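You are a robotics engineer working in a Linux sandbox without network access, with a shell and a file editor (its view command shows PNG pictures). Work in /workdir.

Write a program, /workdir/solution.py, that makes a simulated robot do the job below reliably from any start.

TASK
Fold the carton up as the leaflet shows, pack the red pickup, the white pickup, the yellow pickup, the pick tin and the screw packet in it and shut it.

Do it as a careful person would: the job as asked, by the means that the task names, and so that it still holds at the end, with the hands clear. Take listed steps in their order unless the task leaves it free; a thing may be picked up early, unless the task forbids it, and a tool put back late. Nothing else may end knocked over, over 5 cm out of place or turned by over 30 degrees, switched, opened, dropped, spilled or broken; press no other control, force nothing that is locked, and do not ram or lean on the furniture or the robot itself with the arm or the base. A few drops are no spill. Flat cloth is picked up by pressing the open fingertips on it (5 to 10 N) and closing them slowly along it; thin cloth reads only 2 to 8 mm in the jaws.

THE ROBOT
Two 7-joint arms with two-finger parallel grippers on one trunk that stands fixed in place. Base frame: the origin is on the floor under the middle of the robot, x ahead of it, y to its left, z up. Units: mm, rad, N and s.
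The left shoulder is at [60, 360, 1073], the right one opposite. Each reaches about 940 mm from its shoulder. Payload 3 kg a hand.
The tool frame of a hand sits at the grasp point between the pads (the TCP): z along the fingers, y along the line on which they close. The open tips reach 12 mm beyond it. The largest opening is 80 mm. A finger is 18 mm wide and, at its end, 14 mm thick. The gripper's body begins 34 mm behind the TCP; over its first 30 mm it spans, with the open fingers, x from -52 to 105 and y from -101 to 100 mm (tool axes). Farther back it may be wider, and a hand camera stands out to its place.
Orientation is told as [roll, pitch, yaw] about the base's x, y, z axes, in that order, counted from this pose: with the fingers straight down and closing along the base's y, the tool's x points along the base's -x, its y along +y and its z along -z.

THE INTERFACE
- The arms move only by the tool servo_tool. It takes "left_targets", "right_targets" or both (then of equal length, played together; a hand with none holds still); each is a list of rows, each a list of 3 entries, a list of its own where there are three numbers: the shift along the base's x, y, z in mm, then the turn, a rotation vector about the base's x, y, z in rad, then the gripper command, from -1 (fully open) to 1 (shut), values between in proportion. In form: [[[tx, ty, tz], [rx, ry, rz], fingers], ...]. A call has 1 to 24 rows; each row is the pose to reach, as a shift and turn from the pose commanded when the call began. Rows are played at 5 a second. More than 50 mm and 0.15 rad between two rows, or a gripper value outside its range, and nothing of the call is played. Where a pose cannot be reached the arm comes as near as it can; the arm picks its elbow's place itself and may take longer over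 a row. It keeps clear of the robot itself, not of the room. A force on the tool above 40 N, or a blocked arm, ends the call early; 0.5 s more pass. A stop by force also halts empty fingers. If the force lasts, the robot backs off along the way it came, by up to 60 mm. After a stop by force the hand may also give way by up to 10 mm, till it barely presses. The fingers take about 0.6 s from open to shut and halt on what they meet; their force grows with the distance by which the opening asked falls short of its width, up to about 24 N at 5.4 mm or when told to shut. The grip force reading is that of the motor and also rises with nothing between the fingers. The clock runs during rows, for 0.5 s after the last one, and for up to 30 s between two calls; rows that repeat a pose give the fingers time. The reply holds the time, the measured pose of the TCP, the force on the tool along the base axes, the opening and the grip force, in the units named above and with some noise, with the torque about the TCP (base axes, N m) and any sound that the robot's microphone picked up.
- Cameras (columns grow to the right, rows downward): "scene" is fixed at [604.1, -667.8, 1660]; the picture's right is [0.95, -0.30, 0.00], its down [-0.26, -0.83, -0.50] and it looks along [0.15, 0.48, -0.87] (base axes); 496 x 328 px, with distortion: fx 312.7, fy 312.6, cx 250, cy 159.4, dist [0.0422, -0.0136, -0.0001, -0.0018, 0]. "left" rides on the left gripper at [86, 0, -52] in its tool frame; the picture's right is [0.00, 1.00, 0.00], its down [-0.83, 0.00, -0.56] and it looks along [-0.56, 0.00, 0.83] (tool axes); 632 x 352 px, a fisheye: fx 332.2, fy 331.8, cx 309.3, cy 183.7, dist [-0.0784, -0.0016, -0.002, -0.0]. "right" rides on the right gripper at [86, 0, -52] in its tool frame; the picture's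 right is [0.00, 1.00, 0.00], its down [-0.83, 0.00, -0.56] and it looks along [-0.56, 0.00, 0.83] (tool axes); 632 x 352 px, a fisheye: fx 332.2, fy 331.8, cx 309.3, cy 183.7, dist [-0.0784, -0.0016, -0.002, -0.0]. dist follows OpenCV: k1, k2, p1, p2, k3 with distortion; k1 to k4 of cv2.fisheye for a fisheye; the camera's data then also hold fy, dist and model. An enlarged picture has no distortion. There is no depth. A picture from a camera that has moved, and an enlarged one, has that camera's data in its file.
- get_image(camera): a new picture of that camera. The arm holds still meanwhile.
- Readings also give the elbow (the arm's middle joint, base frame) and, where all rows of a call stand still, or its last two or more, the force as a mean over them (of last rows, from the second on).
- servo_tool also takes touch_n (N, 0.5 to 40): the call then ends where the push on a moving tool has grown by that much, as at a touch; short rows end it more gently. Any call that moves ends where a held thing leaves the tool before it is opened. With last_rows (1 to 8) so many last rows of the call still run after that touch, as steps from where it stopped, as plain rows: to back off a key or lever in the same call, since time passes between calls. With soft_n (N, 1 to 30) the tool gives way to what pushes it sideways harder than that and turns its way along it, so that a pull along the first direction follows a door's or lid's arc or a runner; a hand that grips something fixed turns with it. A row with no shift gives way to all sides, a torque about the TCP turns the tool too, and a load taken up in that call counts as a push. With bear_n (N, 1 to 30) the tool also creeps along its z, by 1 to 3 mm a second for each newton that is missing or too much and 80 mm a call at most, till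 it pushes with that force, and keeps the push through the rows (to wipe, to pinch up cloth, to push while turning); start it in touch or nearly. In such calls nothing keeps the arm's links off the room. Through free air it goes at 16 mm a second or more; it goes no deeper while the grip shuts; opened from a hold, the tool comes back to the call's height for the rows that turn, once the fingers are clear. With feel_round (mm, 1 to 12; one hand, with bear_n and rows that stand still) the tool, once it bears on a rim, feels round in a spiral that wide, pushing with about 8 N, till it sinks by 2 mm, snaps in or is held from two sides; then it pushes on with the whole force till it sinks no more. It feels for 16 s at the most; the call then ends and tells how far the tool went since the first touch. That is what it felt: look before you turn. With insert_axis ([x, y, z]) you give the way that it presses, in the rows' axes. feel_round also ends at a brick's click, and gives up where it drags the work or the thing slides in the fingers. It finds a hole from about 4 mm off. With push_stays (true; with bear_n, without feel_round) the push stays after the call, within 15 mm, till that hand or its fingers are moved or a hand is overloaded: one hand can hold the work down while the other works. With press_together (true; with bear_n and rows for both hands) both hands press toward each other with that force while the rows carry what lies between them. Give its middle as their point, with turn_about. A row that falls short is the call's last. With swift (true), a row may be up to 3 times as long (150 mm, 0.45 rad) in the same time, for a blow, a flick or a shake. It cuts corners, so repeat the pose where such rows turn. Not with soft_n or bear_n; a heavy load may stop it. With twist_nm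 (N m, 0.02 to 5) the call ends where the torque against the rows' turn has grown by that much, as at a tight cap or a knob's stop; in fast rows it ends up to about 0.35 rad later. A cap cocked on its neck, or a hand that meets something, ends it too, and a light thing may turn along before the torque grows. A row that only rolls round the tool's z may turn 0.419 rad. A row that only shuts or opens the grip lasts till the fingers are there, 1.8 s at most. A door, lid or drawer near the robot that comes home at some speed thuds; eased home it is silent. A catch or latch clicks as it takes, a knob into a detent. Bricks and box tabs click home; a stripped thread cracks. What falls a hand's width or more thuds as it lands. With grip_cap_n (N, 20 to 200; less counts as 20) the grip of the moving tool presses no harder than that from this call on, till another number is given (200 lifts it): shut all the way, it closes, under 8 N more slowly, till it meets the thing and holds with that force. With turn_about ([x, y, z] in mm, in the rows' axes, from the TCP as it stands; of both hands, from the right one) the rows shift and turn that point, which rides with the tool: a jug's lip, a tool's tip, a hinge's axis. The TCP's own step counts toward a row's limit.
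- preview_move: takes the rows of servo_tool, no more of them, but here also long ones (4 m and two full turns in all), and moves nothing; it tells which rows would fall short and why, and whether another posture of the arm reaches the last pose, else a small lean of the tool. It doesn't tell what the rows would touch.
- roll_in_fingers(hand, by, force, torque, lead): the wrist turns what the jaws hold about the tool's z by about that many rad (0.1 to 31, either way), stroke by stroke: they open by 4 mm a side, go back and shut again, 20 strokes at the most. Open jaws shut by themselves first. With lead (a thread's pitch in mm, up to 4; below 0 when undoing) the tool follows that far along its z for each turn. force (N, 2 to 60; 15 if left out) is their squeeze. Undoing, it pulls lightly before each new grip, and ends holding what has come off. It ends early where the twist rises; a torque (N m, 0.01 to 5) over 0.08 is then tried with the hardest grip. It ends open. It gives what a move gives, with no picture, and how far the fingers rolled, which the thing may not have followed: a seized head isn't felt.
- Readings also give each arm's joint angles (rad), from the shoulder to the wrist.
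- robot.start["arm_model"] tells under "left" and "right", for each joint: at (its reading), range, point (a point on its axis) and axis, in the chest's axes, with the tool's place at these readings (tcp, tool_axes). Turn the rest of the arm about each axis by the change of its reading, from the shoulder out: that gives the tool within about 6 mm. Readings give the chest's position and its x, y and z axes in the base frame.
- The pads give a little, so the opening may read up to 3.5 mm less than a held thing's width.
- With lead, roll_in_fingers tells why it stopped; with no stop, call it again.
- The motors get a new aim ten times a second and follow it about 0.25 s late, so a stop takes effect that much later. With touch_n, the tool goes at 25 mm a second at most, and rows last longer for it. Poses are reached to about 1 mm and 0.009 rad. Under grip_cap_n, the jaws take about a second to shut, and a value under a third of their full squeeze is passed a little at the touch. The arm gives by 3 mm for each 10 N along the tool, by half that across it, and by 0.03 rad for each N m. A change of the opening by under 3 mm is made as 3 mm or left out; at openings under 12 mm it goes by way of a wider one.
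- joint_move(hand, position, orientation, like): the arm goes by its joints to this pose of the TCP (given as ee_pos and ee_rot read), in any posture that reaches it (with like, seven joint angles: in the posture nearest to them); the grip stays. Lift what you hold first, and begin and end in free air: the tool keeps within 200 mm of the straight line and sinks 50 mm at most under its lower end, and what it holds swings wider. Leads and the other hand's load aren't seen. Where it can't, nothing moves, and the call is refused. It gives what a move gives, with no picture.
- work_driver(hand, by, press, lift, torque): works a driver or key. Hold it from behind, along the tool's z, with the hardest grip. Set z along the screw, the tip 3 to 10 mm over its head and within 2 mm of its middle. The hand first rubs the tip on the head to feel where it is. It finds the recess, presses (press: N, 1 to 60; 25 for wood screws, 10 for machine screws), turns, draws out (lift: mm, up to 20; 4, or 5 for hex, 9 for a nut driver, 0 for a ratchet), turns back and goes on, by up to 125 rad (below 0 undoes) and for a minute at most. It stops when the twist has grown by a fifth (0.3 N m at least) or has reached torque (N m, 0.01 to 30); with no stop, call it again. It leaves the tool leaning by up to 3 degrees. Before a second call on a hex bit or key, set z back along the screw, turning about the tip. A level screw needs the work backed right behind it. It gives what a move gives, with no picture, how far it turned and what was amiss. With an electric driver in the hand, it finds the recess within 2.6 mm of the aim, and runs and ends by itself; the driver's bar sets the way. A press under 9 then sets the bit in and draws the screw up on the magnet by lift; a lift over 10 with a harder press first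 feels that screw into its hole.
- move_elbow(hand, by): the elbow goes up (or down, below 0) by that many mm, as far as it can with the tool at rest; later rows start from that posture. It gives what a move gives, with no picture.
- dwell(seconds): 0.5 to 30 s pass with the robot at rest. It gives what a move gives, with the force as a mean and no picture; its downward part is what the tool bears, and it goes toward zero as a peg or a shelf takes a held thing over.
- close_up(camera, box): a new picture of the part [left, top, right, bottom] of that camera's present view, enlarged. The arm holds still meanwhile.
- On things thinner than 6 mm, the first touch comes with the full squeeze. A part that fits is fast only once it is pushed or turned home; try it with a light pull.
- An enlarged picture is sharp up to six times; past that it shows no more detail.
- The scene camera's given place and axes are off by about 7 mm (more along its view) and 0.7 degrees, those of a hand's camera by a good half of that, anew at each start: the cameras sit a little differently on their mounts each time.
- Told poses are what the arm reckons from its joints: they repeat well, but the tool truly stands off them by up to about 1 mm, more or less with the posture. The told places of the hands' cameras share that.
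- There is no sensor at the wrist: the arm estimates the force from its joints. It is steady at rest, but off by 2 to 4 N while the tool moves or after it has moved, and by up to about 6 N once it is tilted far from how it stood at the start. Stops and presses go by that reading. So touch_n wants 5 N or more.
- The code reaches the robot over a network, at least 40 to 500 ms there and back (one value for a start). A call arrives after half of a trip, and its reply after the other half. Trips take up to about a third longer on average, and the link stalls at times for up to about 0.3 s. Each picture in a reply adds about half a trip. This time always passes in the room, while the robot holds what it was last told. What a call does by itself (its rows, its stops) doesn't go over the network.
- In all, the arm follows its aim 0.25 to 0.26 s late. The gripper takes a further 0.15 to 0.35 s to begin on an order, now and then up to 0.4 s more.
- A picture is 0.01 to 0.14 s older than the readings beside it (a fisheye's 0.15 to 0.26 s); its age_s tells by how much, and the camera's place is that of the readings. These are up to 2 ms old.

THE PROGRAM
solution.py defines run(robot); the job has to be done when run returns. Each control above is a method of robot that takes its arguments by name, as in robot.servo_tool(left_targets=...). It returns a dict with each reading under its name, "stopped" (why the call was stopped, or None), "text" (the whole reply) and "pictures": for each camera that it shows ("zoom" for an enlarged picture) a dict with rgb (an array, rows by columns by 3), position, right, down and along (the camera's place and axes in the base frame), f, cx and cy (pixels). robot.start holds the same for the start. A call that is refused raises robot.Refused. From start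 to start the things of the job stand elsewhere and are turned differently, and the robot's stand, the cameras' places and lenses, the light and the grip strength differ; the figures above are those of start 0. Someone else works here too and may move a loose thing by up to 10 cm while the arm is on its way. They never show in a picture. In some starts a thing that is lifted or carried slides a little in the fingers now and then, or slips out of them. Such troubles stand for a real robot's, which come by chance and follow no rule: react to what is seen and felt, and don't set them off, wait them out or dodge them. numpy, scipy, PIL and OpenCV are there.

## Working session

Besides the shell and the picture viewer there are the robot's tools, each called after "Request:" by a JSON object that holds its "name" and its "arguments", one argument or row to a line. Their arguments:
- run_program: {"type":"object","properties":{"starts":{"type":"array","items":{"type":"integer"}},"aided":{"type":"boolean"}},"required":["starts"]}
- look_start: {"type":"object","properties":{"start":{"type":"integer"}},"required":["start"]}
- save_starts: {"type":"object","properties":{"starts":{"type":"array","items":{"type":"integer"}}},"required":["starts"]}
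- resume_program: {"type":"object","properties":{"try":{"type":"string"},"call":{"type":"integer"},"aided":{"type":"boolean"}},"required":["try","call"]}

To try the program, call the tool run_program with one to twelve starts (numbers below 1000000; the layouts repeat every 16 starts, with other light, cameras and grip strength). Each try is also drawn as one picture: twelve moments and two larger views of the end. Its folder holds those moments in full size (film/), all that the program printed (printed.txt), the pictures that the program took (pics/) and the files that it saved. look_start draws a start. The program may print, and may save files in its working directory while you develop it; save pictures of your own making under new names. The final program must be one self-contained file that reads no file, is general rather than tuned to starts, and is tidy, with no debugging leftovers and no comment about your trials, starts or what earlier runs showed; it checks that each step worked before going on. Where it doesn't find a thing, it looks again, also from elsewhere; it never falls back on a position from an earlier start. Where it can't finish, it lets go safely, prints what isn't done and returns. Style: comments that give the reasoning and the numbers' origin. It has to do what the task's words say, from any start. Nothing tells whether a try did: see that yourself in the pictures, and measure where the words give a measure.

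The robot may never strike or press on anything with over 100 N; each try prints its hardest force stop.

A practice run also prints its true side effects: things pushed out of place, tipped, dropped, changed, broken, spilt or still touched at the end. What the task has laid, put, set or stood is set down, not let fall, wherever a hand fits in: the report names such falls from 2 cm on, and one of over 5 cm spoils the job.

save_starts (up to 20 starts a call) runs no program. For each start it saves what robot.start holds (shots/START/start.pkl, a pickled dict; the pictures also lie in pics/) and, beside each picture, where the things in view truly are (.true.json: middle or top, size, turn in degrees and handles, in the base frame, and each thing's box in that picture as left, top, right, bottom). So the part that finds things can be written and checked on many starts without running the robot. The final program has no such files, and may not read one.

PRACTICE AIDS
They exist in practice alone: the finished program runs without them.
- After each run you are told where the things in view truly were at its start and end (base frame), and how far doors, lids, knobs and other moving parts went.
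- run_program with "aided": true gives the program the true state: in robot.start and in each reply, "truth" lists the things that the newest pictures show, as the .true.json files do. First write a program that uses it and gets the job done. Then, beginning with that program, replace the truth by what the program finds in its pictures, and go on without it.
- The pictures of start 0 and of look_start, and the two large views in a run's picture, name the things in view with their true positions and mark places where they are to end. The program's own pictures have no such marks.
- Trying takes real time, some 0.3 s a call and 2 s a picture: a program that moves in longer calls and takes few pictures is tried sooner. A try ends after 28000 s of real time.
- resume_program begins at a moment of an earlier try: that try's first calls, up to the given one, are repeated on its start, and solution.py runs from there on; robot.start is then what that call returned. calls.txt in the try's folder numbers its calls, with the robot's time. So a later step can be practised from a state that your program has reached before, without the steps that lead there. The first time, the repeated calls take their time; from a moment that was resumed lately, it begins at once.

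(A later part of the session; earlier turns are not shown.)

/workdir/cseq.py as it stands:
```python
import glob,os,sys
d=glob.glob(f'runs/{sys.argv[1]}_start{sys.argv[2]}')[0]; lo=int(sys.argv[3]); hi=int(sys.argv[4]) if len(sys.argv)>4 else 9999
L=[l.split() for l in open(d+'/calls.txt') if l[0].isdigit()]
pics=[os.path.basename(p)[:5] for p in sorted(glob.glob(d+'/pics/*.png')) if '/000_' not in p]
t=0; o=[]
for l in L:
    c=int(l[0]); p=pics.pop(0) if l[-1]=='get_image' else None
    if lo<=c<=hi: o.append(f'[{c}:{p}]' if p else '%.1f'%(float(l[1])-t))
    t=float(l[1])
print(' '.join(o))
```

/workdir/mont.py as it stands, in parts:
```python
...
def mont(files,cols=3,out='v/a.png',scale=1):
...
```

View /workdir/runs/118_start95/film.png

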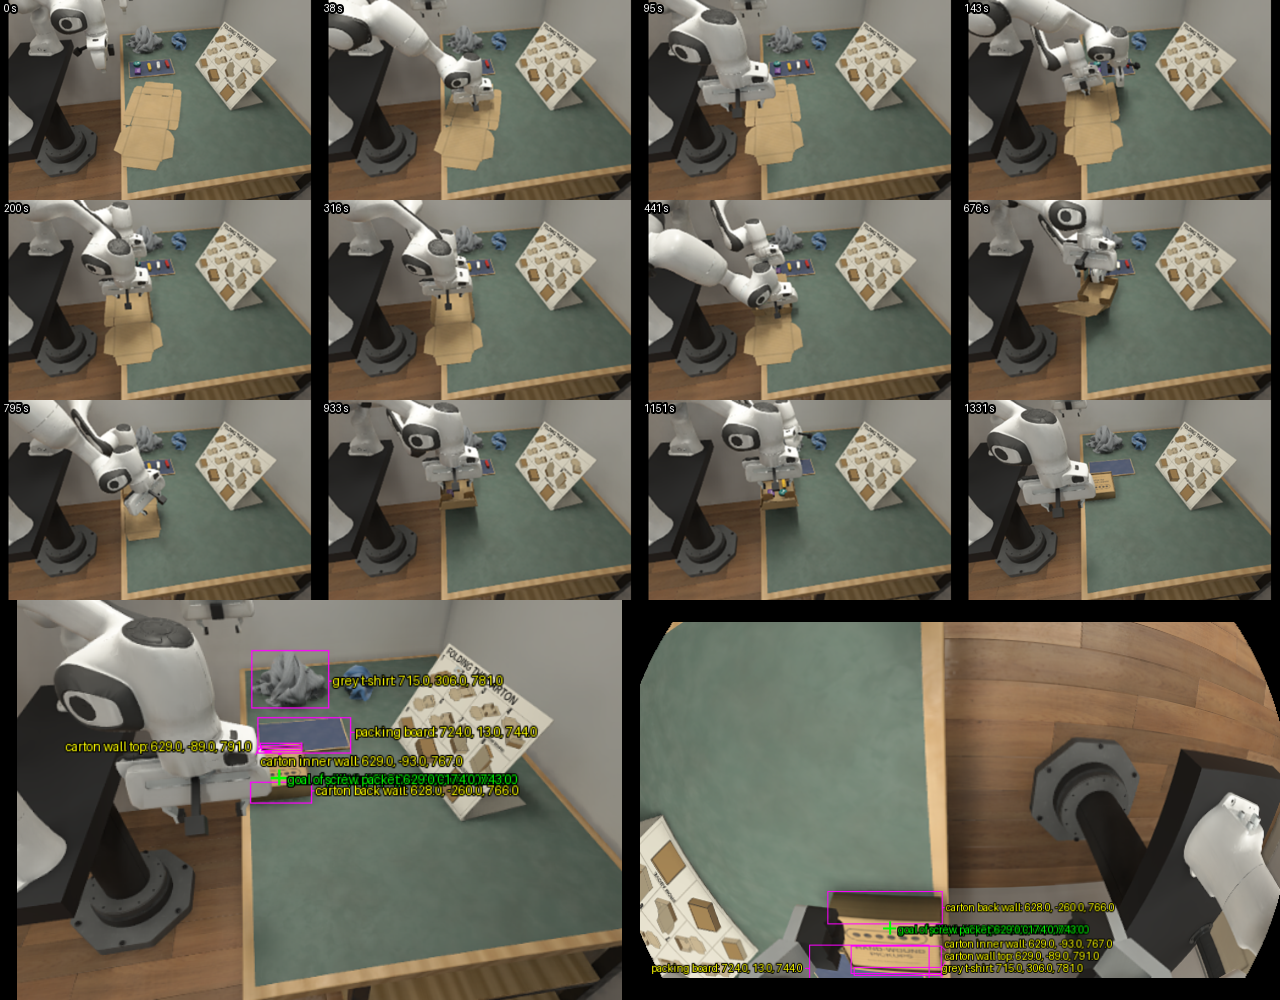

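```bash
cd /workdir && cat src/h_pack.py; ls runs/118_start100/pics | grep png | tail -40 | tr '\n' ' '
```

```text
# ---------------------------------------------------------------- the things to pack

THING_HEIGHT = 16.5
BOARD = 9.0                     # the board that they lie on is this thick
MAT_TINT = (-0.05, -0.035)      # as it reads when white things read white


class Outline:
    """A thing as seen from above: a rectangle, or a disc if it is as long as it is wide."""

    def __init__(self, length, width):
        self.length, self.width, self.round = length, width, length == width

    def outside(self, offsets, yaw):
        """How far these offsets from its middle lie outside it when it is turned by yaw, and whether past an end."""
        x, y, _ = np.moveaxis(abs(offsets @ turn(UP * yaw)), -1, 0)
        past_end, past_side = x - self.length / 2, y - self.width / 2
        return np.hypot(x, y) - self.width / 2 if self.round else np.maximum(past_end, past_side), past_end > past_side

    def patterns(self, patch, yaw):
        """Weights that average a top view over its top, and over a rim round that."""
        beyond, at_end = self.outside(patch, yaw)
        rim = (beyond > 3) & (beyond < 12)
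        # The ends weigh as much as the sides, so that a long strip such as the table's border doesn't match.
        top, ends, sides = (np.float32(part / part.sum()) for part in (beyond < 0, rim & at_end, rim & ~at_end))
        return top, (ends + sides) / 2


class Thing(Outline):
    """Its hues (None: white), the size of its top, and where and at which yaw of the hand it is set in the tray."""

    def __init__(self, name, hues, length, width, slot, yaw=-90):
        super().__init__(length, width)
        self.name, self.hues, self.slot, self.yaw = name, hues, slot, yaw
        self.on_its_side = Outline(length + 4, THING_HEIGHT + 5)       # some of its other faces show as well


# The slots leave a finger's room beside each thing, and keep clear of the back ears, the wings and the flap.
# The tin's is the farthest from the left shoulder, so there the hand is turned to be able to lean toward that.
THINGS = [Thing('red pickup', (-14, 17), 70, 17.5, (-45, 28)),
          Thing('white pickup', None, 70, 17.5, (-5, 28)),
          Thing('yellow pickup', (32, 72), 70, 17.5, (35, 28)),
          Thing('pick tin', (162, 198), 47, 47, (25, -46), yaw=-50),
          Thing('screw packet', (244, 295), 52, 36, (-40, -42))]


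def find_thing(view, thing, outlines, middle, reach):
    """Look for a thing up to `reach` round this point, at its height. Returns its place and turn, or None."""
    step, half = 1.5, 51
    patch = table_grid((-half, half + 1), (-half, half + 1), 0, step)
    grid = table_grid((-reach - half, reach + half), (-reach - half, reach + half), 0, step) + middle
    pixels = view.project(grid)
    seen = sample(view.valid, pixels) > 0.99
    if not seen.any():
        return None
    tint = np.clip(sample(view.tint, pixels) + MAT_TINT, -0.9, 0.9)
    balanced = np.insert((1 + tint) / (1 - tint), 1, 1, -1) * (sample(view.rgb[..., 1], pixels) * seen)[..., None]
    hue, saturation, _ = cv2.split(cv2.cvtColor(np.float32(balanced), cv2.COLOR_RGB2HSV))
    grey = np.minimum(balanced.min(2), 255)
    usual = np.median(grey[seen])
    if thing.hues is None:
        # In the hand's shadow, white is bright only against the 75 mm round it. The mat is pale too, but greener.
        usual = np.minimum(usual, cv2.medianBlur(np.uint8(np.where(seen, grey, usual)), 51))
        pale = (saturation < 0.22) & (grey > 1.3 * usual) & (tint[..., 0] > MAT_TINT[0] + 0.02)
        colours = [pale]
    else:
        pale = (saturation < 0.22) & (grey > 1.3 * usual)       # print, poles and glare
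        # Yellow differs from card only in being stronger, so it is also looked for at a higher saturation.
        fits = (hue - thing.hues[0]) % 360 < thing.hues[1] - thing.hues[0]
        colours = [fits & (saturation > least) for least in (0.17, 0.45)]
    best, found = 0.6, None
    for outline, yaw in [(o, yaw) for o in outlines for yaw in ([-90] if o.round else range(-180, 0, 3))]:
        top, rim = outline.patterns(patch, yaw)
        for colour in colours:
            scores = (cv2.matchTemplate(np.float32(colour | pale), top - 1.5 * rim, cv2.TM_CCORR)
                      * np.minimum(cv2.matchTemplate(np.float32(colour), top, cv2.TM_CCORR) / 0.3, 1))
            _, score, _, (column, row) = cv2.minMaxLoc(cv2.GaussianBlur(scores, (0, 0), 1))
            if score > best:
                best, found = score, (grid[row + len(patch) // 2, column + len(patch) // 2], yaw)
    global LAST; LAST = best  # DEV
    return found


class Packer(LidFolder):
    """Step 9 of the leaflet. The left hand packs, and the right one keeps its camera on the tray."""

    GRIP_AT = 4.5           # the fingertips stay this far over a thing's foot, so that the palm clears the walls
    LEEWAY = 8              # between a thing and each open finger; the looks are good to 3 mm

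    def __init__(self, robot):
        super().__init__(robot)
        self.seen_at = {}       # thing -> its place and turn
        self.slipped = set()
        self.let_in = set()     # the things that left the fingers over the tray
        self.to_redo = {}       # a thing that fell -> how many more goes it gets at being set down properly

    def find(self, view, thing, middle, reach):
        return find_thing(view, thing, [thing] + [thing.on_its_side] * (thing in self.slipped), middle, reach)

    def look_for(self, things):
        """Look over the table from above, part by part, till these things are found."""
        for thing in things:
            self.seen_at.pop(thing, None)
        for x, y in ((190, 170), (190, 20), (100, -110), (190, 320), (300, 170), (80, 120)):
            over = within_reach(self.front.place(x, y, 230), 715)       # it is less this high up, and leaning out
            view = self.view_from(LEFT, over, self.front.axes @ pointing(-90, 0, -15))
            for thing in things:
                found = thing not in self.seen_at and self.find(view, thing, self.front.place(x, y - 40, 20), 230)
                if found:
                    self.seen_at[thing] = found
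            if all(thing in self.seen_at for thing in things):
                return

    def sight(self, thing):
        """Look at a thing from right above. It may have been moved since it was last seen, or have slipped."""
        for _ in range(4):
            if thing not in self.seen_at:
                self.look_for([thing])
            if thing not in self.seen_at:
                break
            place, yaw = self.seen_at.pop(thing)
            view = self.view_from(LEFT, within_reach(place, UPRIGHT_REACH) + UP * 80, pointing(yaw), over=90)
            found = self.find(view, thing, place, 90)
            if found:
                self.seen_at[thing] = found
                if np.linalg.norm(found[0] - place) < 25 and abs(wrap(found[1] - yaw, 180)) < 30:
                    return True
        return False

    def in_tray(self, place):
        return (place - self.carton.place(0, 0, 0)) @ self.carton.axes

    def is_in_tray(self, place):
        return abs(self.in_tray(place)[:2]).max() < HALF

    def off_limits(self, thing, margin=0):
        """How far a thing lies outside the room that the wings (|x| over 76) and the flap (y over 73) leave free."""
        place, yaw = self.seen_at[thing]
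        extent = abs(turn(UP * (yaw - self.carton['yaw']) * (not thing.round))) @ vec(thing.length, thing.width, 0) / 2
        middle = self.in_tray(place) * (1, 1, 0)
        self.note(thing, middle, margin)  # DEV
        return middle - np.clip(middle, vec(-76, -88, -99) + extent + margin, vec(76, 73, 99) - extent - margin)

    # -- where the tray stands

    def packing_place(self):
        """If the table stands far off, the tray is left to overhang it a little, so that the slots are in reach."""
        return self.tray_place(inset=np.clip(630 - self.front['x'], 72, 98))

    def tray_stands_at(self, goal):
        """The right camera sees the tray only to about 8 mm from here, so it just checks what the left hand knows."""
        def is_near(other):
            return (np.linalg.norm(self.in_tray(other.place(0, 0, 0))) < 13
                    and abs(wrap(self.carton['yaw'] - other['yaw'])) < 4)

        known = self.carton
        self.observe(RIGHT, (0, -260, 250), (90, 0, 0), {'back': (10, 60)}, over=250)
        if not is_near(known):
            return False
        self.carton = known
        return is_near(goal)

    def stand_tray_at(self, goal):
        self.achieve('standing the tray in its place', lambda: self.tray_stands_at(goal),
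                     lambda _: self.leave_tray_at(goal))

    # -- moving the things

    def feel_down(self, slow_from):
        """Lower the left hand till it touches, gently from that height of its tips on. Returns their height."""
        (x, y, _), tips = self.hands.tcp[LEFT], leading(self.hands.axes[LEFT], -UP)[2]
        legs = [to(vec(x, y, self.height(z) - tips), mm=mm) for z, mm in ((slow_from, 5), (-6, 2))
                if self.height(z) - tips < self.hands.tcp[LEFT][2]]
        self.hands.go(LEFT, *legs, touch_n=7)
        return self.hands.tcp[LEFT][2] + tips - self.height(0)

    def drag(self, thing, shift, aside=0):
        """Slide a thing with the shut fingertips on its top; they have more friction on it than it has below."""
        place, yaw = self.seen_at[thing]
        spot = place + aside
        if self.is_in_tray(place):      # the fingers keep off the walls
            spot = self.carton.place(*np.clip(self.in_tray(spot), -62, 62))
        x, y, _ = spot - SHOULDER[LEFT]
        axes = pointing(math.degrees(math.atan2(y, x)) - 180, *lean_to_reach(spot))
        above = vec(*spot[:2], self.height(WALL + 8)) - leading(axes, -UP)
        self.hands.travel(LEFT, above, axes, 0, self.height(90))
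        self.feel_down(BOARD + THING_HEIGHT + 6)
        tcp, shift = self.hands.tcp[LEFT] - UP * 5 * GIVE, shift * (1, 1, 0)
        self.hands.go(LEFT, to(tcp, mm=2), to(tcp + shift, mm=5))
        self.report(f'dragged {shift.round()}', LEFT, ())
        self.lift_off(LEFT, 70)
        self.seen_at[thing] = place + shift, yaw

    def way_clear(self, thing):
        """The shortest shift that gives both fingers room beside a thing, which may have landed close to another."""
        place, yaw = self.seen_at[thing]
        view, side = self.view(LEFT), -1 if self.is_in_tray(place) else 1
        others = [(other, self.find(view, other, place, 110)) for other in THINGS if other is not thing]
        lengthwise, across = swing(EX, EY, yaw), swing(EY, -EX, yaw)
        fingers = place + np.outer((-1, 1), across) * (thing.width / 2 + self.LEEWAY + FINGER / 2)
        rim = place + np.array([lengthwise * cos(angle) * thing.length / 2 + across * sin(angle) * thing.width / 2
                                for angle in range(0, 360, 30)])

        def gap(points):        # the walls take up from 79 to 88 mm off the tray's middle
            gaps = [other.outside(points - found[0], found[1])[0] for other, found in others if found]
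            return np.min(gaps + [side * (abs(self.in_tray(points)[:, :2]).max(1) - 83.5) - 4.5])

        def merit(shift):       # 10 mm round a finger's middle are enough; nor should it run into anything
            return min(gap(fingers + shift), 10) + 2 * min(gap(rim + shift / 2), gap(rim + shift), 0)

        shifts = [swing(EX, EY, angle) * length for length in (15, 30, 45, 60) for angle in range(0, 360, 30)]
        return max([np.zeros(3)] + [shift for shift in shifts if reach_of(place + shift) < UPRIGHT_REACH], key=merit)

    def holds(self, thing):
        return THING_HEIGHT - 5 < self.hands.width(LEFT) < thing.width + 5

    def release(self):
        self.loaded.clear()
        self.hands.go(LEFT, to(opening=self.hands.width(LEFT) + 9, wait=0.8),
                      to(self.hands.tcp[LEFT] + UP * 20, mm=8), to(self.hands.tcp[LEFT] + UP * 70, mm=25))

    def lower_into_tray(self, thing, axes):
        """Carry what the hand holds to its slot and down, till it rests on the base or on another thing."""
        # It stays just clear of the other things as long as it can, so that it wouldn't fall far.
        # Over the wall it has 24 mm to spare, in case it has slid or tilted in the fingers.
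        lifted, high = self.hands.tcp[LEFT] + UP * 26, WALL + CARD + 24 + self.GRIP_AT + TIP
        before_wall = to(self.carton.place(0, 150, lifted[2] - self.height(0)), axes, mm=25)
        self.hands.go(LEFT, to(lifted, mm=8), *([before_wall] if self.in_tray(lifted)[1] > 150 else []))
        for share in (1, 0.8, 0.6):     # if it lands on an ear or a wall, try nearer to the middle
            if not self.holds(thing):
                break
            slot = self.carton.place(*vec(*thing.slot) * share, high)
            self.hands.go(LEFT, to(vec(*self.hands.tcp[LEFT][:2], slot[2]), mm=25), to(slot, axes, mm=25))
            tips = self.feel_down(CARD + self.GRIP_AT + 12) if self.holds(thing) else np.inf
            if tips < CARD + THING_HEIGHT + self.GRIP_AT + 6:
                self.seen_at[thing] = vec(*slot[:2], self.height(20)), wrap(self.carton['yaw'], 180) - 90
                return
        raise Trouble('it found no room in the tray' if self.holds(thing) else 'it slipped out of the fingers')

    def carry_in(self, thing):
        # It is taken with the lean that its slot needs, so that it stays level all the way.
        place, yaw = self.seen_at[thing]
        upright = pointing(0, *lean_to_reach(self.carton.place(*thing.slot, 0)) @ turn(UP * thing.yaw)[:2, :2])
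        axes = turn(UP * yaw) @ upright
        self.hands.travel(LEFT, vec(*place[:2], self.height(WALL + 8 + TIP)), axes, thing.width + 2 * self.LEEWAY,
                          self.height(90))
        self.feel_down(BOARD + 8)
        taken = self.hands.tcp[LEFT] + UP * self.GRIP_AT
        self.hands.go(LEFT, to(taken, mm=3), to(opening=0, wait=1))
        if not self.holds(thing):
            raise Trouble('it is not in the fingers')
        self.loaded.add(LEFT)
        self.hands.lost_at = None
        try:
            if not self.tray_stands_at(self.packing_place()):
                raise Trouble('the tray has been moved')
            self.lower_into_tray(thing, self.carton.axes @ turn(UP * thing.yaw) @ upright)
            self.to_redo[thing] = 0
        except Trouble:
            if self.holds(thing):       # it goes back to where it was taken
                self.hands.travel(LEFT, taken + UP * 8, axes, 0, self.height(WALL + 45))
                self.feel_down(BOARD + 8)
            else:
                self.slipped.add(thing)
                self.to_redo[thing] = 4
                del self.seen_at[thing]
            raise
        finally:
            if self.is_in_tray(self.hands.tcp[LEFT] if self.hands.lost_at is None else self.hands.lost_at):
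                self.let_in.add(thing)
            self.release()

    def fetch(self, thing, attempt):
        """One go at a thing: carry it to its slot, or first slide it to where the fingers can take it."""
        place, _ = self.seen_at[thing]
        self.to_redo[thing] = max(self.to_redo.get(thing, 0) - 1, 0)
        if self.is_in_tray(place) and self.off_limits(thing).any():
            return self.drag(thing, self.carton.axes @ -self.off_limits(thing, margin=12))
        if reach_of(place) > UPRIGHT_REACH + 5:
            nearer = within_reach(place, UPRIGHT_REACH - 12) - place
            return self.drag(thing, nearer, unit(nearer) * (thing.width / 2 - 12))      # nearer its edge it might tip
        shift = self.way_clear(thing) if attempt % 2 else np.zeros(3)
        if shift.any():
            self.drag(thing, shift)
        else:
            self.carry_in(thing)

    def pack(self):
        def is_packed(thing):
            self.stand_tray_at(self.packing_place())
            if self.sight(thing):
                return not self.off_limits(thing).any() and not self.to_redo.get(thing)
            if thing not in self.let_in:
                raise Trouble('it was not found')
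            print(f'The {thing.name} went into the tray and is nowhere else, but cannot be made out in there.')
            return True

        def pack_one(thing):
            self.achieve(f'packing the {thing.name}', lambda: is_packed(thing), lambda n: self.fetch(thing, n), tries=9)

        def turn_of(thing):
            """Those nearest to the tray go first, and what has to be drawn nearer waits till its way is clear."""
            if thing not in self.seen_at:
                return np.inf, 0
            place, _ = self.seen_at[thing]
            return max(reach_of(place), UPRIGHT_REACH - 7), np.linalg.norm(self.in_tray(place))

        self.leave_tray_at(self.packing_place())
        self.stand_tray_at(self.packing_place())
        self.look_for(THINGS)
        order = sorted(THINGS, key=turn_of)
        for thing in order:
            with contextlib.suppress(Trouble):      # it gets another turn when the others are out of its way
                pack_one(thing)
        for thing in order:                         # this round also finds what a later one has knocked aside
            pack_one(thing)
        self.stand_tray_at(self.tray_place())
418_right.png 421_left.png 429_right.png 437_right.png 441_left.png 444_right.png 447_left.png 455_right.png 463_right.png 467_left.png 475_right.png 479_left.png 482_right.png 485_left.png 492_right.png 500_right.png 504_left.png 507_right.png 511_left.png 518_right.png 526_right.png 530_left.png 533_right.png 536_left.png 544_right.png 552_right.png 556_left.png 559_right.png 562_left.png 565_right.png 568_left.png 571_right.png 574_left.png 577_right.png 580_left.png 583_right.png 587_left.png 590_right.png 594_right.png 618_right.png 
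```

```bash
cd /workdir && ls runs/118_start95/pics | grep png | tail -3; python3 - <<'E'
from mont import mont
import glob
P='runs/118_start100/pics/'
L=sorted(glob.glob('runs/118_start95/pics/*.png'))[-2:]
mont([P+f for f in ('467_left.png','504_left.png','530_left.png','556_left.png','574_left.png','587_left.png')]+L,cols=2,scale=1)
E
python3 cseq.py 118 100 395 520 | head -70
```

```text
579_right.png
583_right.png
607_right.png
[395:447_l] 2.5 4.2 2.9 1.1 1.3 1.1 [402:455_r] 3.4 2.5 5.0 3.3 1.1 1.3 1.1 [410:463_r] 1.6 2.7 1.1 [414:467_l] 6.4 3.1 0.9 0.9 2.5 1.3 1.1 [422:475_r] 4.8 1.1 [425:479_l] 1.5 1.2 [428:482_r] 3.1 1.1 [431:485_l] 2.4 4.1 2.9 1.1 1.3 1.1 [438:492_r] 3.6 2.7 3.8 3.3 1.1 1.3 1.1 [446:500_r] 1.8 3.3 1.1 [450:504_l] 1.4 1.1 [453:507_r] 3.4 1.1 [456:511_l] 2.4 4.2 2.9 1.1 1.3 1.1 [463:518_r] 3.8 2.1 5.3 3.1 1.2 1.4 1.1 [471:526_r] 1.4 2.3 1.1 [475:530_l] 1.7 1.1 [478:533_r] 4.0 1.9 [481:536_l] 2.5 4.0 3.0 1.2 1.3 1.1 [488:544_r] 4.4 2.4 5.1 3.1 1.1 1.3 1.1 [496:552_r] 1.5 2.3 1.1 [500:556_l] 1.5 1.2 [503:559_r] 1.9 1.1 [506:562_l] 1.5 1.1 [509:565_r] 2.2 1.2 [512:568_l] 1.5 1.1 [515:571_r] 1.9 1.1 [518:574_l] 1.4 1.1
```

View /workdir/v/a.png

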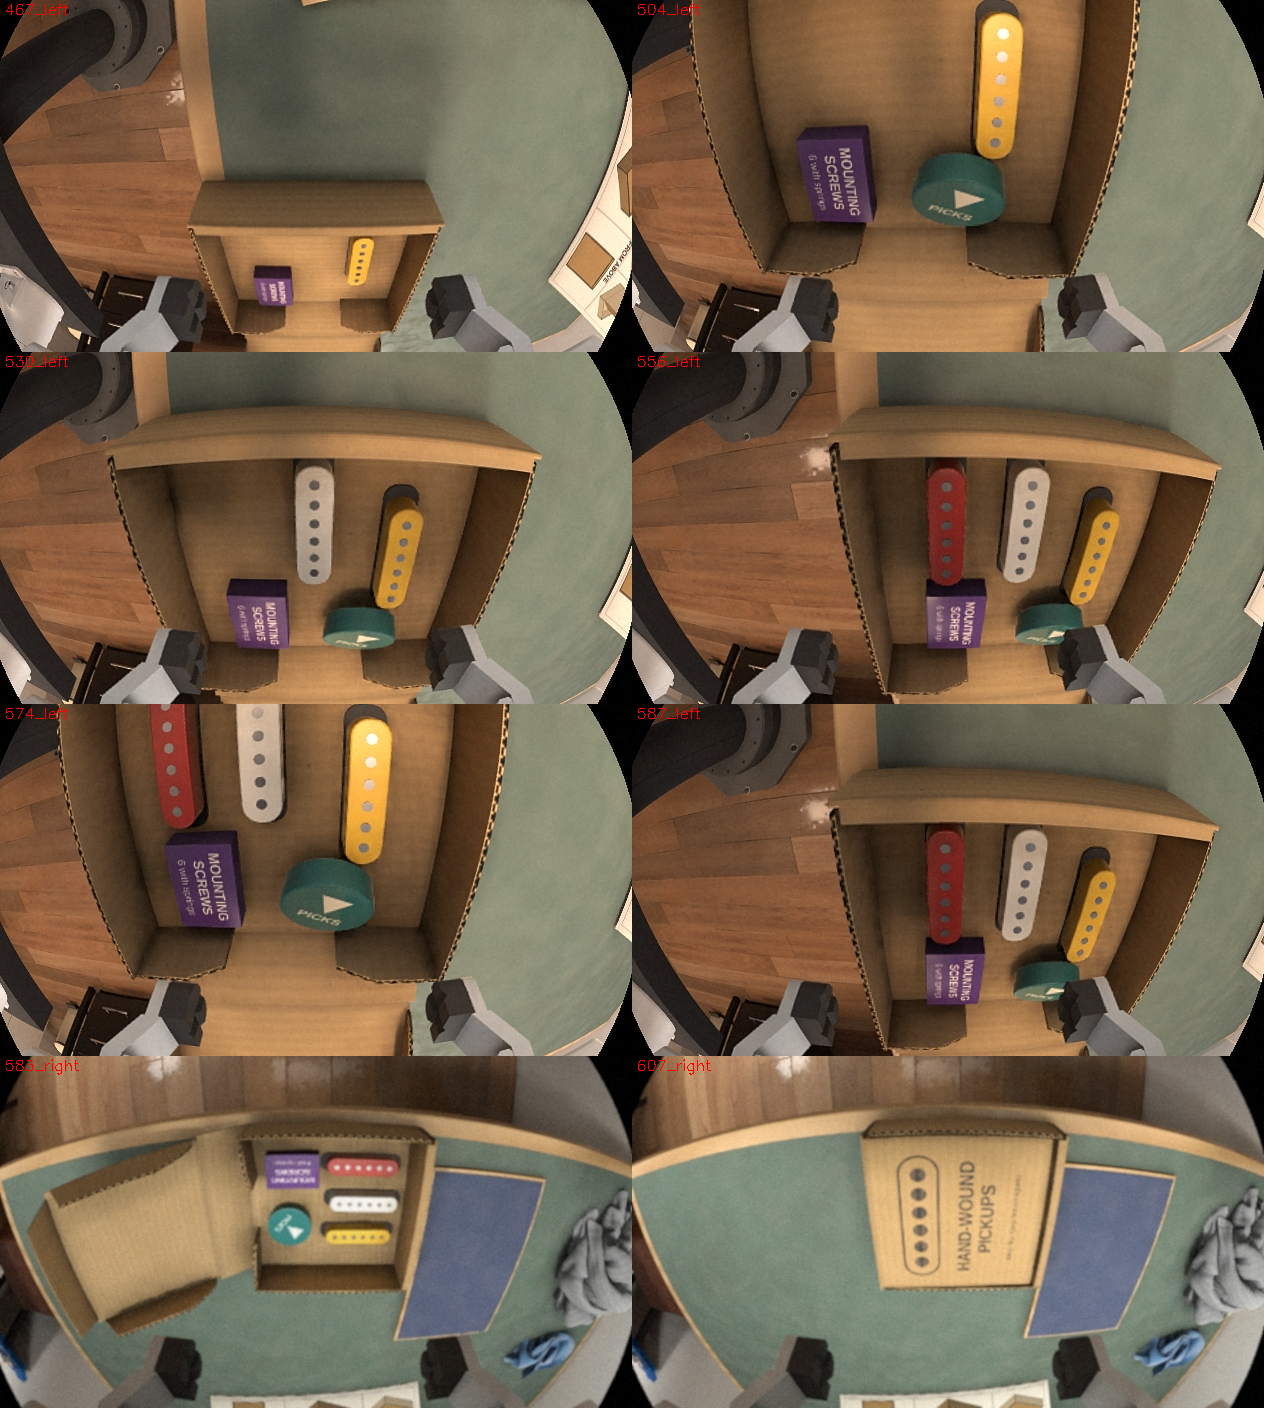

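```bash
cd /workdir && cmp solution.py final_118.py && grep -n -i -E "trial|tried|earlier|\brun [0-9]|start [0-9]|debug|DEV|TODO|truth|open\(|pickle|report|\.note\(|sleep" solution.py; sed -n 1,45p solution.py; cat src/j_job.py
```

```text
741:        """The carton's place and the creases' angles mislead each other, so each is tried first in turn."""
"""Folds the roll-end mailer as the leaflet shows, packs five things in it and shuts it.

Units are mm, degrees and N. The carton frame has its origin under the middle of the base, +y toward
the front wall (the one that rolls over), -y toward the lid and z up. The carton is worked with its
front toward the left arm, so "near" is its side at -x and "far" its side at +x.
"""
import contextlib
import math
import re

import cv2
import numpy as np
from scipy.spatial.transform import Rotation

LEFT, RIGHT = 'left', 'right'
EX, EY, UP = np.eye(3)


class Trouble(Exception):
    """A step did not work out; the message says how."""


# ---------------------------------------------------------------- geometry

def vec(*parts):
    return np.array(parts, float)


def unit(v):
    return v / np.linalg.norm(v, axis=-1, keepdims=True)


def sin(angle):
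    return math.sin(math.radians(angle))


def cos(angle):
    return math.cos(math.radians(angle))


def turn(rotation_vector):
    """The rotation matrix of a rotation vector whose length is in degrees."""
    return cv2.Rodrigues(np.radians(rotation_vector))[0]




# ---------------------------------------------------------------- the whole job

def take_step(job, step):
    """Each step begins by looking at how things stand, so one that has failed can be taken again."""
    try:
        step()
    except Trouble as trouble:
        print(f'Taking a step again after trouble with {trouble}.')
        job.let_go()
        step()


def give_up(job):
    job.let_go()
    for hand in (LEFT, RIGHT):
        with contextlib.suppress(Blocked):
            job.park(hand)


def run(robot):
    job = Closer(robot)
    stages = {'laying out the blank': (job.survey, job.lay_blank, job.calibrate_left),
              'the sides and their ears': (job.fold_sides, job.fold_ears, job.stand_sides),
              'the front wall': (job.fold_front,),
              'the back wall': (job.fold_back,),
              "the lid's wings and flap": (job.start_wings, job.fold_wings, job.fold_flap),
              'packing': (job.pack,),
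              'shutting the lid': (job.shut,)}
    for done, steps in enumerate(stages.values()):
        try:
            for step in steps:
                take_step(job, step)
        except Exception as trouble:        # whatever it is, the hands must not be left pressing or holding
            give_up(job)
            print(f'Gave up: {trouble}. Not done: {"; ".join(list(stages)[done:])}.')
            return
    print('The carton is folded, packed and shut.')
```

Request:
{"name": "run_program", "arguments": {
  "starts": [106,107,108,109,110,111,112,113,114,121,122,123]
}}

```text
start 106: the program ran to its end; ended at 1236 s after 572 calls; force stops 0; side effects: none; picture: runs/119_start106/film.png
truly, at the start (base frame, mm): carton middle [724.0, -227.0, 741.0], turned 170.0 degrees; red pickup middle [694.0, 89.0, 758.0], turned 105.0 degrees; carton inside top [724.0, -229.0, 743.0], turned 170.0 degrees; white pickup middle [749.0, 108.0, 758.0], turned 96.0 degrees; yellow pickup middle [805.0, 126.0, 758.0], turned 103.0 degrees; pick tin middle [886.0, 95.0, 757.0], turned 111.0 degrees; screw packet middle [871.0, 173.0, 757.0], turned 95.0 degrees; carton right side middle [615.0, -207.0, 741.0], turned to 0.0 degrees (shut 90.0, open 0.0); carton right back ear middle [595.0, -316.0, 741.0], turned to 0.0 degrees (shut 90.0, open 0.0); carton right front ear middle [635.0, -97.0, 741.0], turned to -0.0 degrees (shut 90.0, open 0.0); grey t-shirt middle [715.0, 356.0, 781.0], its own corners (two of the hem, then the upper outer ends) [[579.0, 400.0, 742.0], [715.0, 374.0, 741.0], [629.0, 279.0, 743.0], [645.0, 434.0, 741.0]], the middle of its top edge [854.0, 347.0, 749.0], 13% lying open; carton right lid wing middle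 [584.0, -426.0, 741.0], turned to 0.0 degrees (shut 90.0, open 0.0); carton back wall middle [704.0, -337.0, 741.0], turned to -0.0 degrees (shut 90.0, open 0.0); carton front wall middle [744.0, -118.0, 741.0], turned to -0.0 degrees (shut 90.0, open 0.0); carton wall top middle [749.0, -91.0, 741.0], turned to -0.0 degrees (shut 90.0, open 0.0); carton lid middle [684.0, -441.0, 741.0], turned to 0.0 degrees (shut 90.0, open 0.0)
truly, at the end (base frame, mm): carton middle [630.0, -127.0, 741.0], turned -180.0 degrees; red pickup middle [586.0, -102.0, 752.0], turned 90.0 degrees; carton inside top [630.0, -129.0, 743.0], turned -180.0 degrees; white pickup middle [625.0, -100.0, 752.0], turned 90.0 degrees; yellow pickup middle [666.0, -102.0, 752.0], turned 90.0 degrees; pick tin middle [655.0, -176.0, 751.0], turned 151.0 degrees; screw packet middle [591.0, -172.0, 751.0], turned 93.0 degrees; grey t-shirt middle [715.0, 356.0, 781.0], its own corners (two of the hem, then the upper outer ends) [[579.0, 400.0, 742.0], [715.0, 374.0, 741.0], [629.0, 279.0, 743.0], [645.0, 434.0, 741.0]], the middle of its top edge [854.0, 347.0, 749.0], 13% lying open; carton wall top middle [630.0, -44.0, 791.0], turned to 89.6 degrees (shut 90.0, open 0.0); carton front wall middle [630.0, -40.0, 766.0], turned to 89.4 degrees (shut 90.0, open 0.0); carton inner wall middle [630.0, -48.0, 766.0], turned to 89.6 degrees (shut 90.0, open 0.0); packing board middle [795.0, 119.0, 744.0], turned 101.0 degrees; carton right side middle [543.0, -127.0, 766.0], turned to 89.4 degrees (shut 90.0, open 0.0); carton right lid wing middle [551.0, -131.0, 770.0], turned to 97.6 degrees (shut 90.0, open 0.0); carton lid middle [630.0, -134.0, 789.0], turned to 93.3 degrees (shut 90.0, open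 0.0); carton right back ear middle [571.0, -211.0, 766.0], turned to 89.5 degrees (shut 90.0, open 0.0)
truly, parts that move: carton right side turns from 90 (shut) to 0 (open) degrees: 0 at the start, 0 to 140.5 on the way, 89.4 at the end; carton right back ear turns from 90 (shut) to 0 (open) degrees: 0 at the start, -7.8 to 165.3 on the way, 89.5 at the end; carton right front ear turns from 90 (shut) to 0 (open) degrees: -0 at the start, -7.6 to 128.7 on the way, 89.6 at the end; carton right lid wing turns from 90 (shut) to 0 (open) degrees: 0 at the start, 0 to 170.4 on the way, 97.6 at the end; carton back wall turns from 90 (shut) to 0 (open) degrees: -0 at the start, -0.3 to 90.7 on the way, 87.5 at the end; carton front wall turns from 90 (shut) to 0 (open) degrees: -0 at the start, -0.7 to 93.5 on the way, 89.4 at the end; carton wall top turns from 90 (shut) to 0 (open) degrees: -0 at the start, -0.6 to 98.7 on the way, 89.6 at the end; carton lid turns from 90 (shut) to 0 (open) degrees: 0 at the start, -3 to 93.3 on the way, 93.3 at the end
The carton is folded, packed and shut.

start 107: the program ran to its end; ended at 1290 s after 541 calls; force stops 0; side effects: none; picture: runs/119_start107/film.png
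truly, at the start (base frame, mm): carton middle [758.0, -253.0, 741.0], turned 165.0 degrees; red pickup middle [610.0, 125.0, 758.0], turned 77.0 degrees; carton inside top [758.0, -255.0, 743.0], turned 165.0 degrees; white pickup middle [668.0, 116.0, 758.0], turned 68.0 degrees; yellow pickup middle [725.0, 106.0, 758.0], turned 75.0 degrees; pick tin middle [782.0, 40.0, 757.0], turned 83.0 degrees; screw packet middle [806.0, 117.0, 757.0], turned 67.0 degrees; grey t-shirt middle [715.0, 356.0, 781.0], its own corners (two of the hem, then the upper outer ends) [[579.0, 400.0, 742.0], [715.0, 374.0, 741.0], [629.0, 279.0, 743.0], [645.0, 434.0, 741.0]], the middle of its top edge [854.0, 347.0, 749.0], 13% lying open; packing board middle [713.0, 104.0, 744.0], turned 73.0 degrees; carton right side middle [650.0, -225.0, 741.0], turned to 0.0 degrees (shut 90.0, open 0.0); carton right back ear middle [623.0, -332.0, 741.0], turned to 0.0 degrees (shut 90.0, open 0.0); carton right front ear middle [679.0, -116.0, 741.0], turned to -0.0 degrees (shut 90.0, open 0.0); carton back wall middle [730.0, -361.0, 741.0], turned to -0.0 degrees (shut 90.0, open 0.0); carton right lid wing middle [604.0, -441.0, 741.0], turned to 0.0 degrees (shut 90.0, open 0.0); carton front wall middle [786.0, -145.0, 741.0], turned to -0.0 degrees (shut 90.0, open 0.0); carton lid middle [703.0, -463.0, 741.0], turned to 0.0 degrees (shut 90.0, open 0.0)
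truly, at the end (base frame, mm): carton middle [630.0, -131.0, 741.0], turned -180.0 degrees; red pickup middle [585.0, -104.0, 752.0], turned 90.0 degrees; carton inside top [630.0, -133.0, 743.0], turned -180.0 degrees; white pickup middle [625.0, -101.0, 752.0], turned 90.0 degrees; yellow pickup middle [665.0, -102.0, 752.0], turned 90.0 degrees; pick tin middle [655.0, -178.0, 751.0], turned 123.0 degrees; screw packet middle [591.0, -175.0, 751.0], turned 91.0 degrees; grey t-shirt middle [715.0, 356.0, 781.0], its own corners (two of the hem, then the upper outer ends) [[579.0, 400.0, 742.0], [715.0, 374.0, 741.0], [629.0, 279.0, 743.0], [645.0, 434.0, 741.0]], the middle of its top edge [854.0, 347.0, 749.0], 13% lying open; packing board middle [713.0, 104.0, 744.0], turned 73.0 degrees; carton wall top middle [629.0, -47.0, 791.0], turned to 88.4 degrees (shut 90.0, open 0.0); carton front wall middle [629.0, -44.0, 766.0], turned to 89.4 degrees (shut 90.0, open 0.0); carton inner wall middle [629.0, -51.0, 767.0], turned to 90.7 degrees (shut 90.0, open 0.0); carton right side middle [543.0, -131.0, 766.0], turned to 89.4 degrees (shut 90.0, open 0.0); carton right lid wing middle [550.0, -135.0, 770.0], turned to 97.3 degrees (shut 90.0, open 0.0); carton lid middle [630.0, -138.0, 789.0], turned to 93.3 degrees (shut 90.0, open 0.0); carton right back ear middle [571.0, -215.0, 766.0], turned to 89.4 degrees (shut 90.0, open 0.0)
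truly, parts that move: carton right side turns from 90 (shut) to 0 (open) degrees: 0 at the start, 0 to 139.7 on the way, 89.4 at the end; carton right back ear turns from 90 (shut) to 0 (open) degrees: 0 at the start, -6.6 to 162.4 on the way, 89.4 at the end; carton right front ear turns from 90 (shut) to 0 (open) degrees: -0 at the start, -6.5 to 128.5 on the way, 89.6 at the end; carton back wall turns from 90 (shut) to 0 (open) degrees: -0 at the start, -0.8 to 90.6 on the way, 87.5 at the end; carton right lid wing turns from 90 (shut) to 0 (open) degrees: 0 at the start, -1.5 to 170.2 on the way, 97.3 at the end; carton front wall turns from 90 (shut) to 0 (open) degrees: -0 at the start, -1 to 93.8 on the way, 89.4 at the end; carton lid turns from 90 (shut) to 0 (open) degrees: 0 at the start, -2.7 to 93.3 on the way, 93.3 at the end; carton wall top turns from 90 (shut) to 0 (open) degrees: -0 at the start, -0.5 to 98.5 on the way, 88.4 at the end
The carton is folded, packed and shut.

start 108: the program ran to its end; ended at 1338 s after 595 calls; force stops 1, the hardest at 40 N; side effects: none; picture: runs/119_start108/film.png
truly, at the start (base frame, mm): carton middle [715.0, -216.0, 741.0], turned -178.0 degrees; red pickup middle [678.0, 94.0, 758.0], turned 94.0 degrees; carton inside top [715.0, -218.0, 743.0], turned -178.0 degrees; white pickup middle [736.0, 102.0, 758.0], turned 85.0 degrees; yellow pickup middle [794.0, 109.0, 758.0], turned 92.0 degrees; pick tin middle [868.0, 63.0, 757.0], turned 100.0 degrees; screw packet middle [868.0, 143.0, 757.0], turned 84.0 degrees; carton right side middle [604.0, -219.0, 741.0], turned to 0.0 degrees (shut 90.0, open 0.0); carton right back ear middle [608.0, -330.0, 741.0],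 turned to 0.0 degrees (shut 90.0, open 0.0); grey t-shirt middle [715.0, 356.0, 781.0], its own corners (two of the hem, then the upper outer ends) [[579.0, 400.0, 742.0], [715.0, 374.0, 741.0], [629.0, 279.0, 743.0], [645.0, 434.0, 741.0]], the middle of its top edge [854.0, 347.0, 749.0], 13% lying open; carton right front ear middle [601.0, -107.0, 741.0], turned to -0.0 degrees (shut 90.0, open 0.0); carton back wall middle [719.0, -327.0, 741.0], turned to -0.0 degrees (shut 90.0, open 0.0); carton right lid wing middle [621.0, -440.0, 741.0], turned to 0.0 degrees (shut 90.0, open 0.0); packing board middle [783.0, 103.0, 744.0], turned 90.0 degrees; carton front wall middle [712.0, -105.0, 741.0], turned to -0.0 degrees (shut 90.0, open 0.0); carton lid middle [722.0, -433.0, 741.0], turned to 0.0 degrees (shut 90.0, open 0.0)
truly, at the end (base frame, mm): carton middle [629.0, -128.0, 741.0], turned -179.0 degrees; red pickup middle [585.0, -101.0, 752.0], turned 91.0 degrees; carton inside top [629.0, -130.0, 743.0], turned -179.0 degrees; white pickup middle [625.0, -98.0, 752.0], turned 91.0 degrees; yellow pickup middle [664.0, -101.0, 752.0], turned 91.0 degrees; pick tin middle [654.0, -174.0, 751.0], turned 141.0 degrees; screw packet middle [590.0, -171.0, 751.0], turned 91.0 degrees; grey t-shirt middle [715.0, 356.0, 781.0], its own corners (two of the hem, then the upper outer ends) [[579.0, 400.0, 742.0], [715.0, 374.0, 741.0], [629.0, 279.0, 743.0], [645.0, 434.0, 741.0]], the middle of its top edge [854.0, 347.0, 749.0], 13% lying open; carton wall top middle [628.0, -44.0, 791.0], turned to 88.3 degrees (shut 90.0, open 0.0); carton front wall middle [628.0, -41.0, 766.0], turned to 89.4 degrees (shut 90.0, open 0.0); carton inner wall middle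 [628.0, -48.0, 767.0], turned to 90.8 degrees (shut 90.0, open 0.0); packing board middle [782.0, 104.0, 744.0], turned 90.0 degrees; carton right side middle [542.0, -129.0, 766.0], turned to 89.5 degrees (shut 90.0, open 0.0); carton right lid wing middle [549.0, -133.0, 769.0], turned to 97.1 degrees (shut 90.0, open 0.0); carton lid middle [629.0, -135.0, 788.0], turned to 94.1 degrees (shut 90.0, open 0.0); carton right back ear middle [571.0, -212.0, 766.0], turned to 89.5 degrees (shut 90.0, open 0.0)
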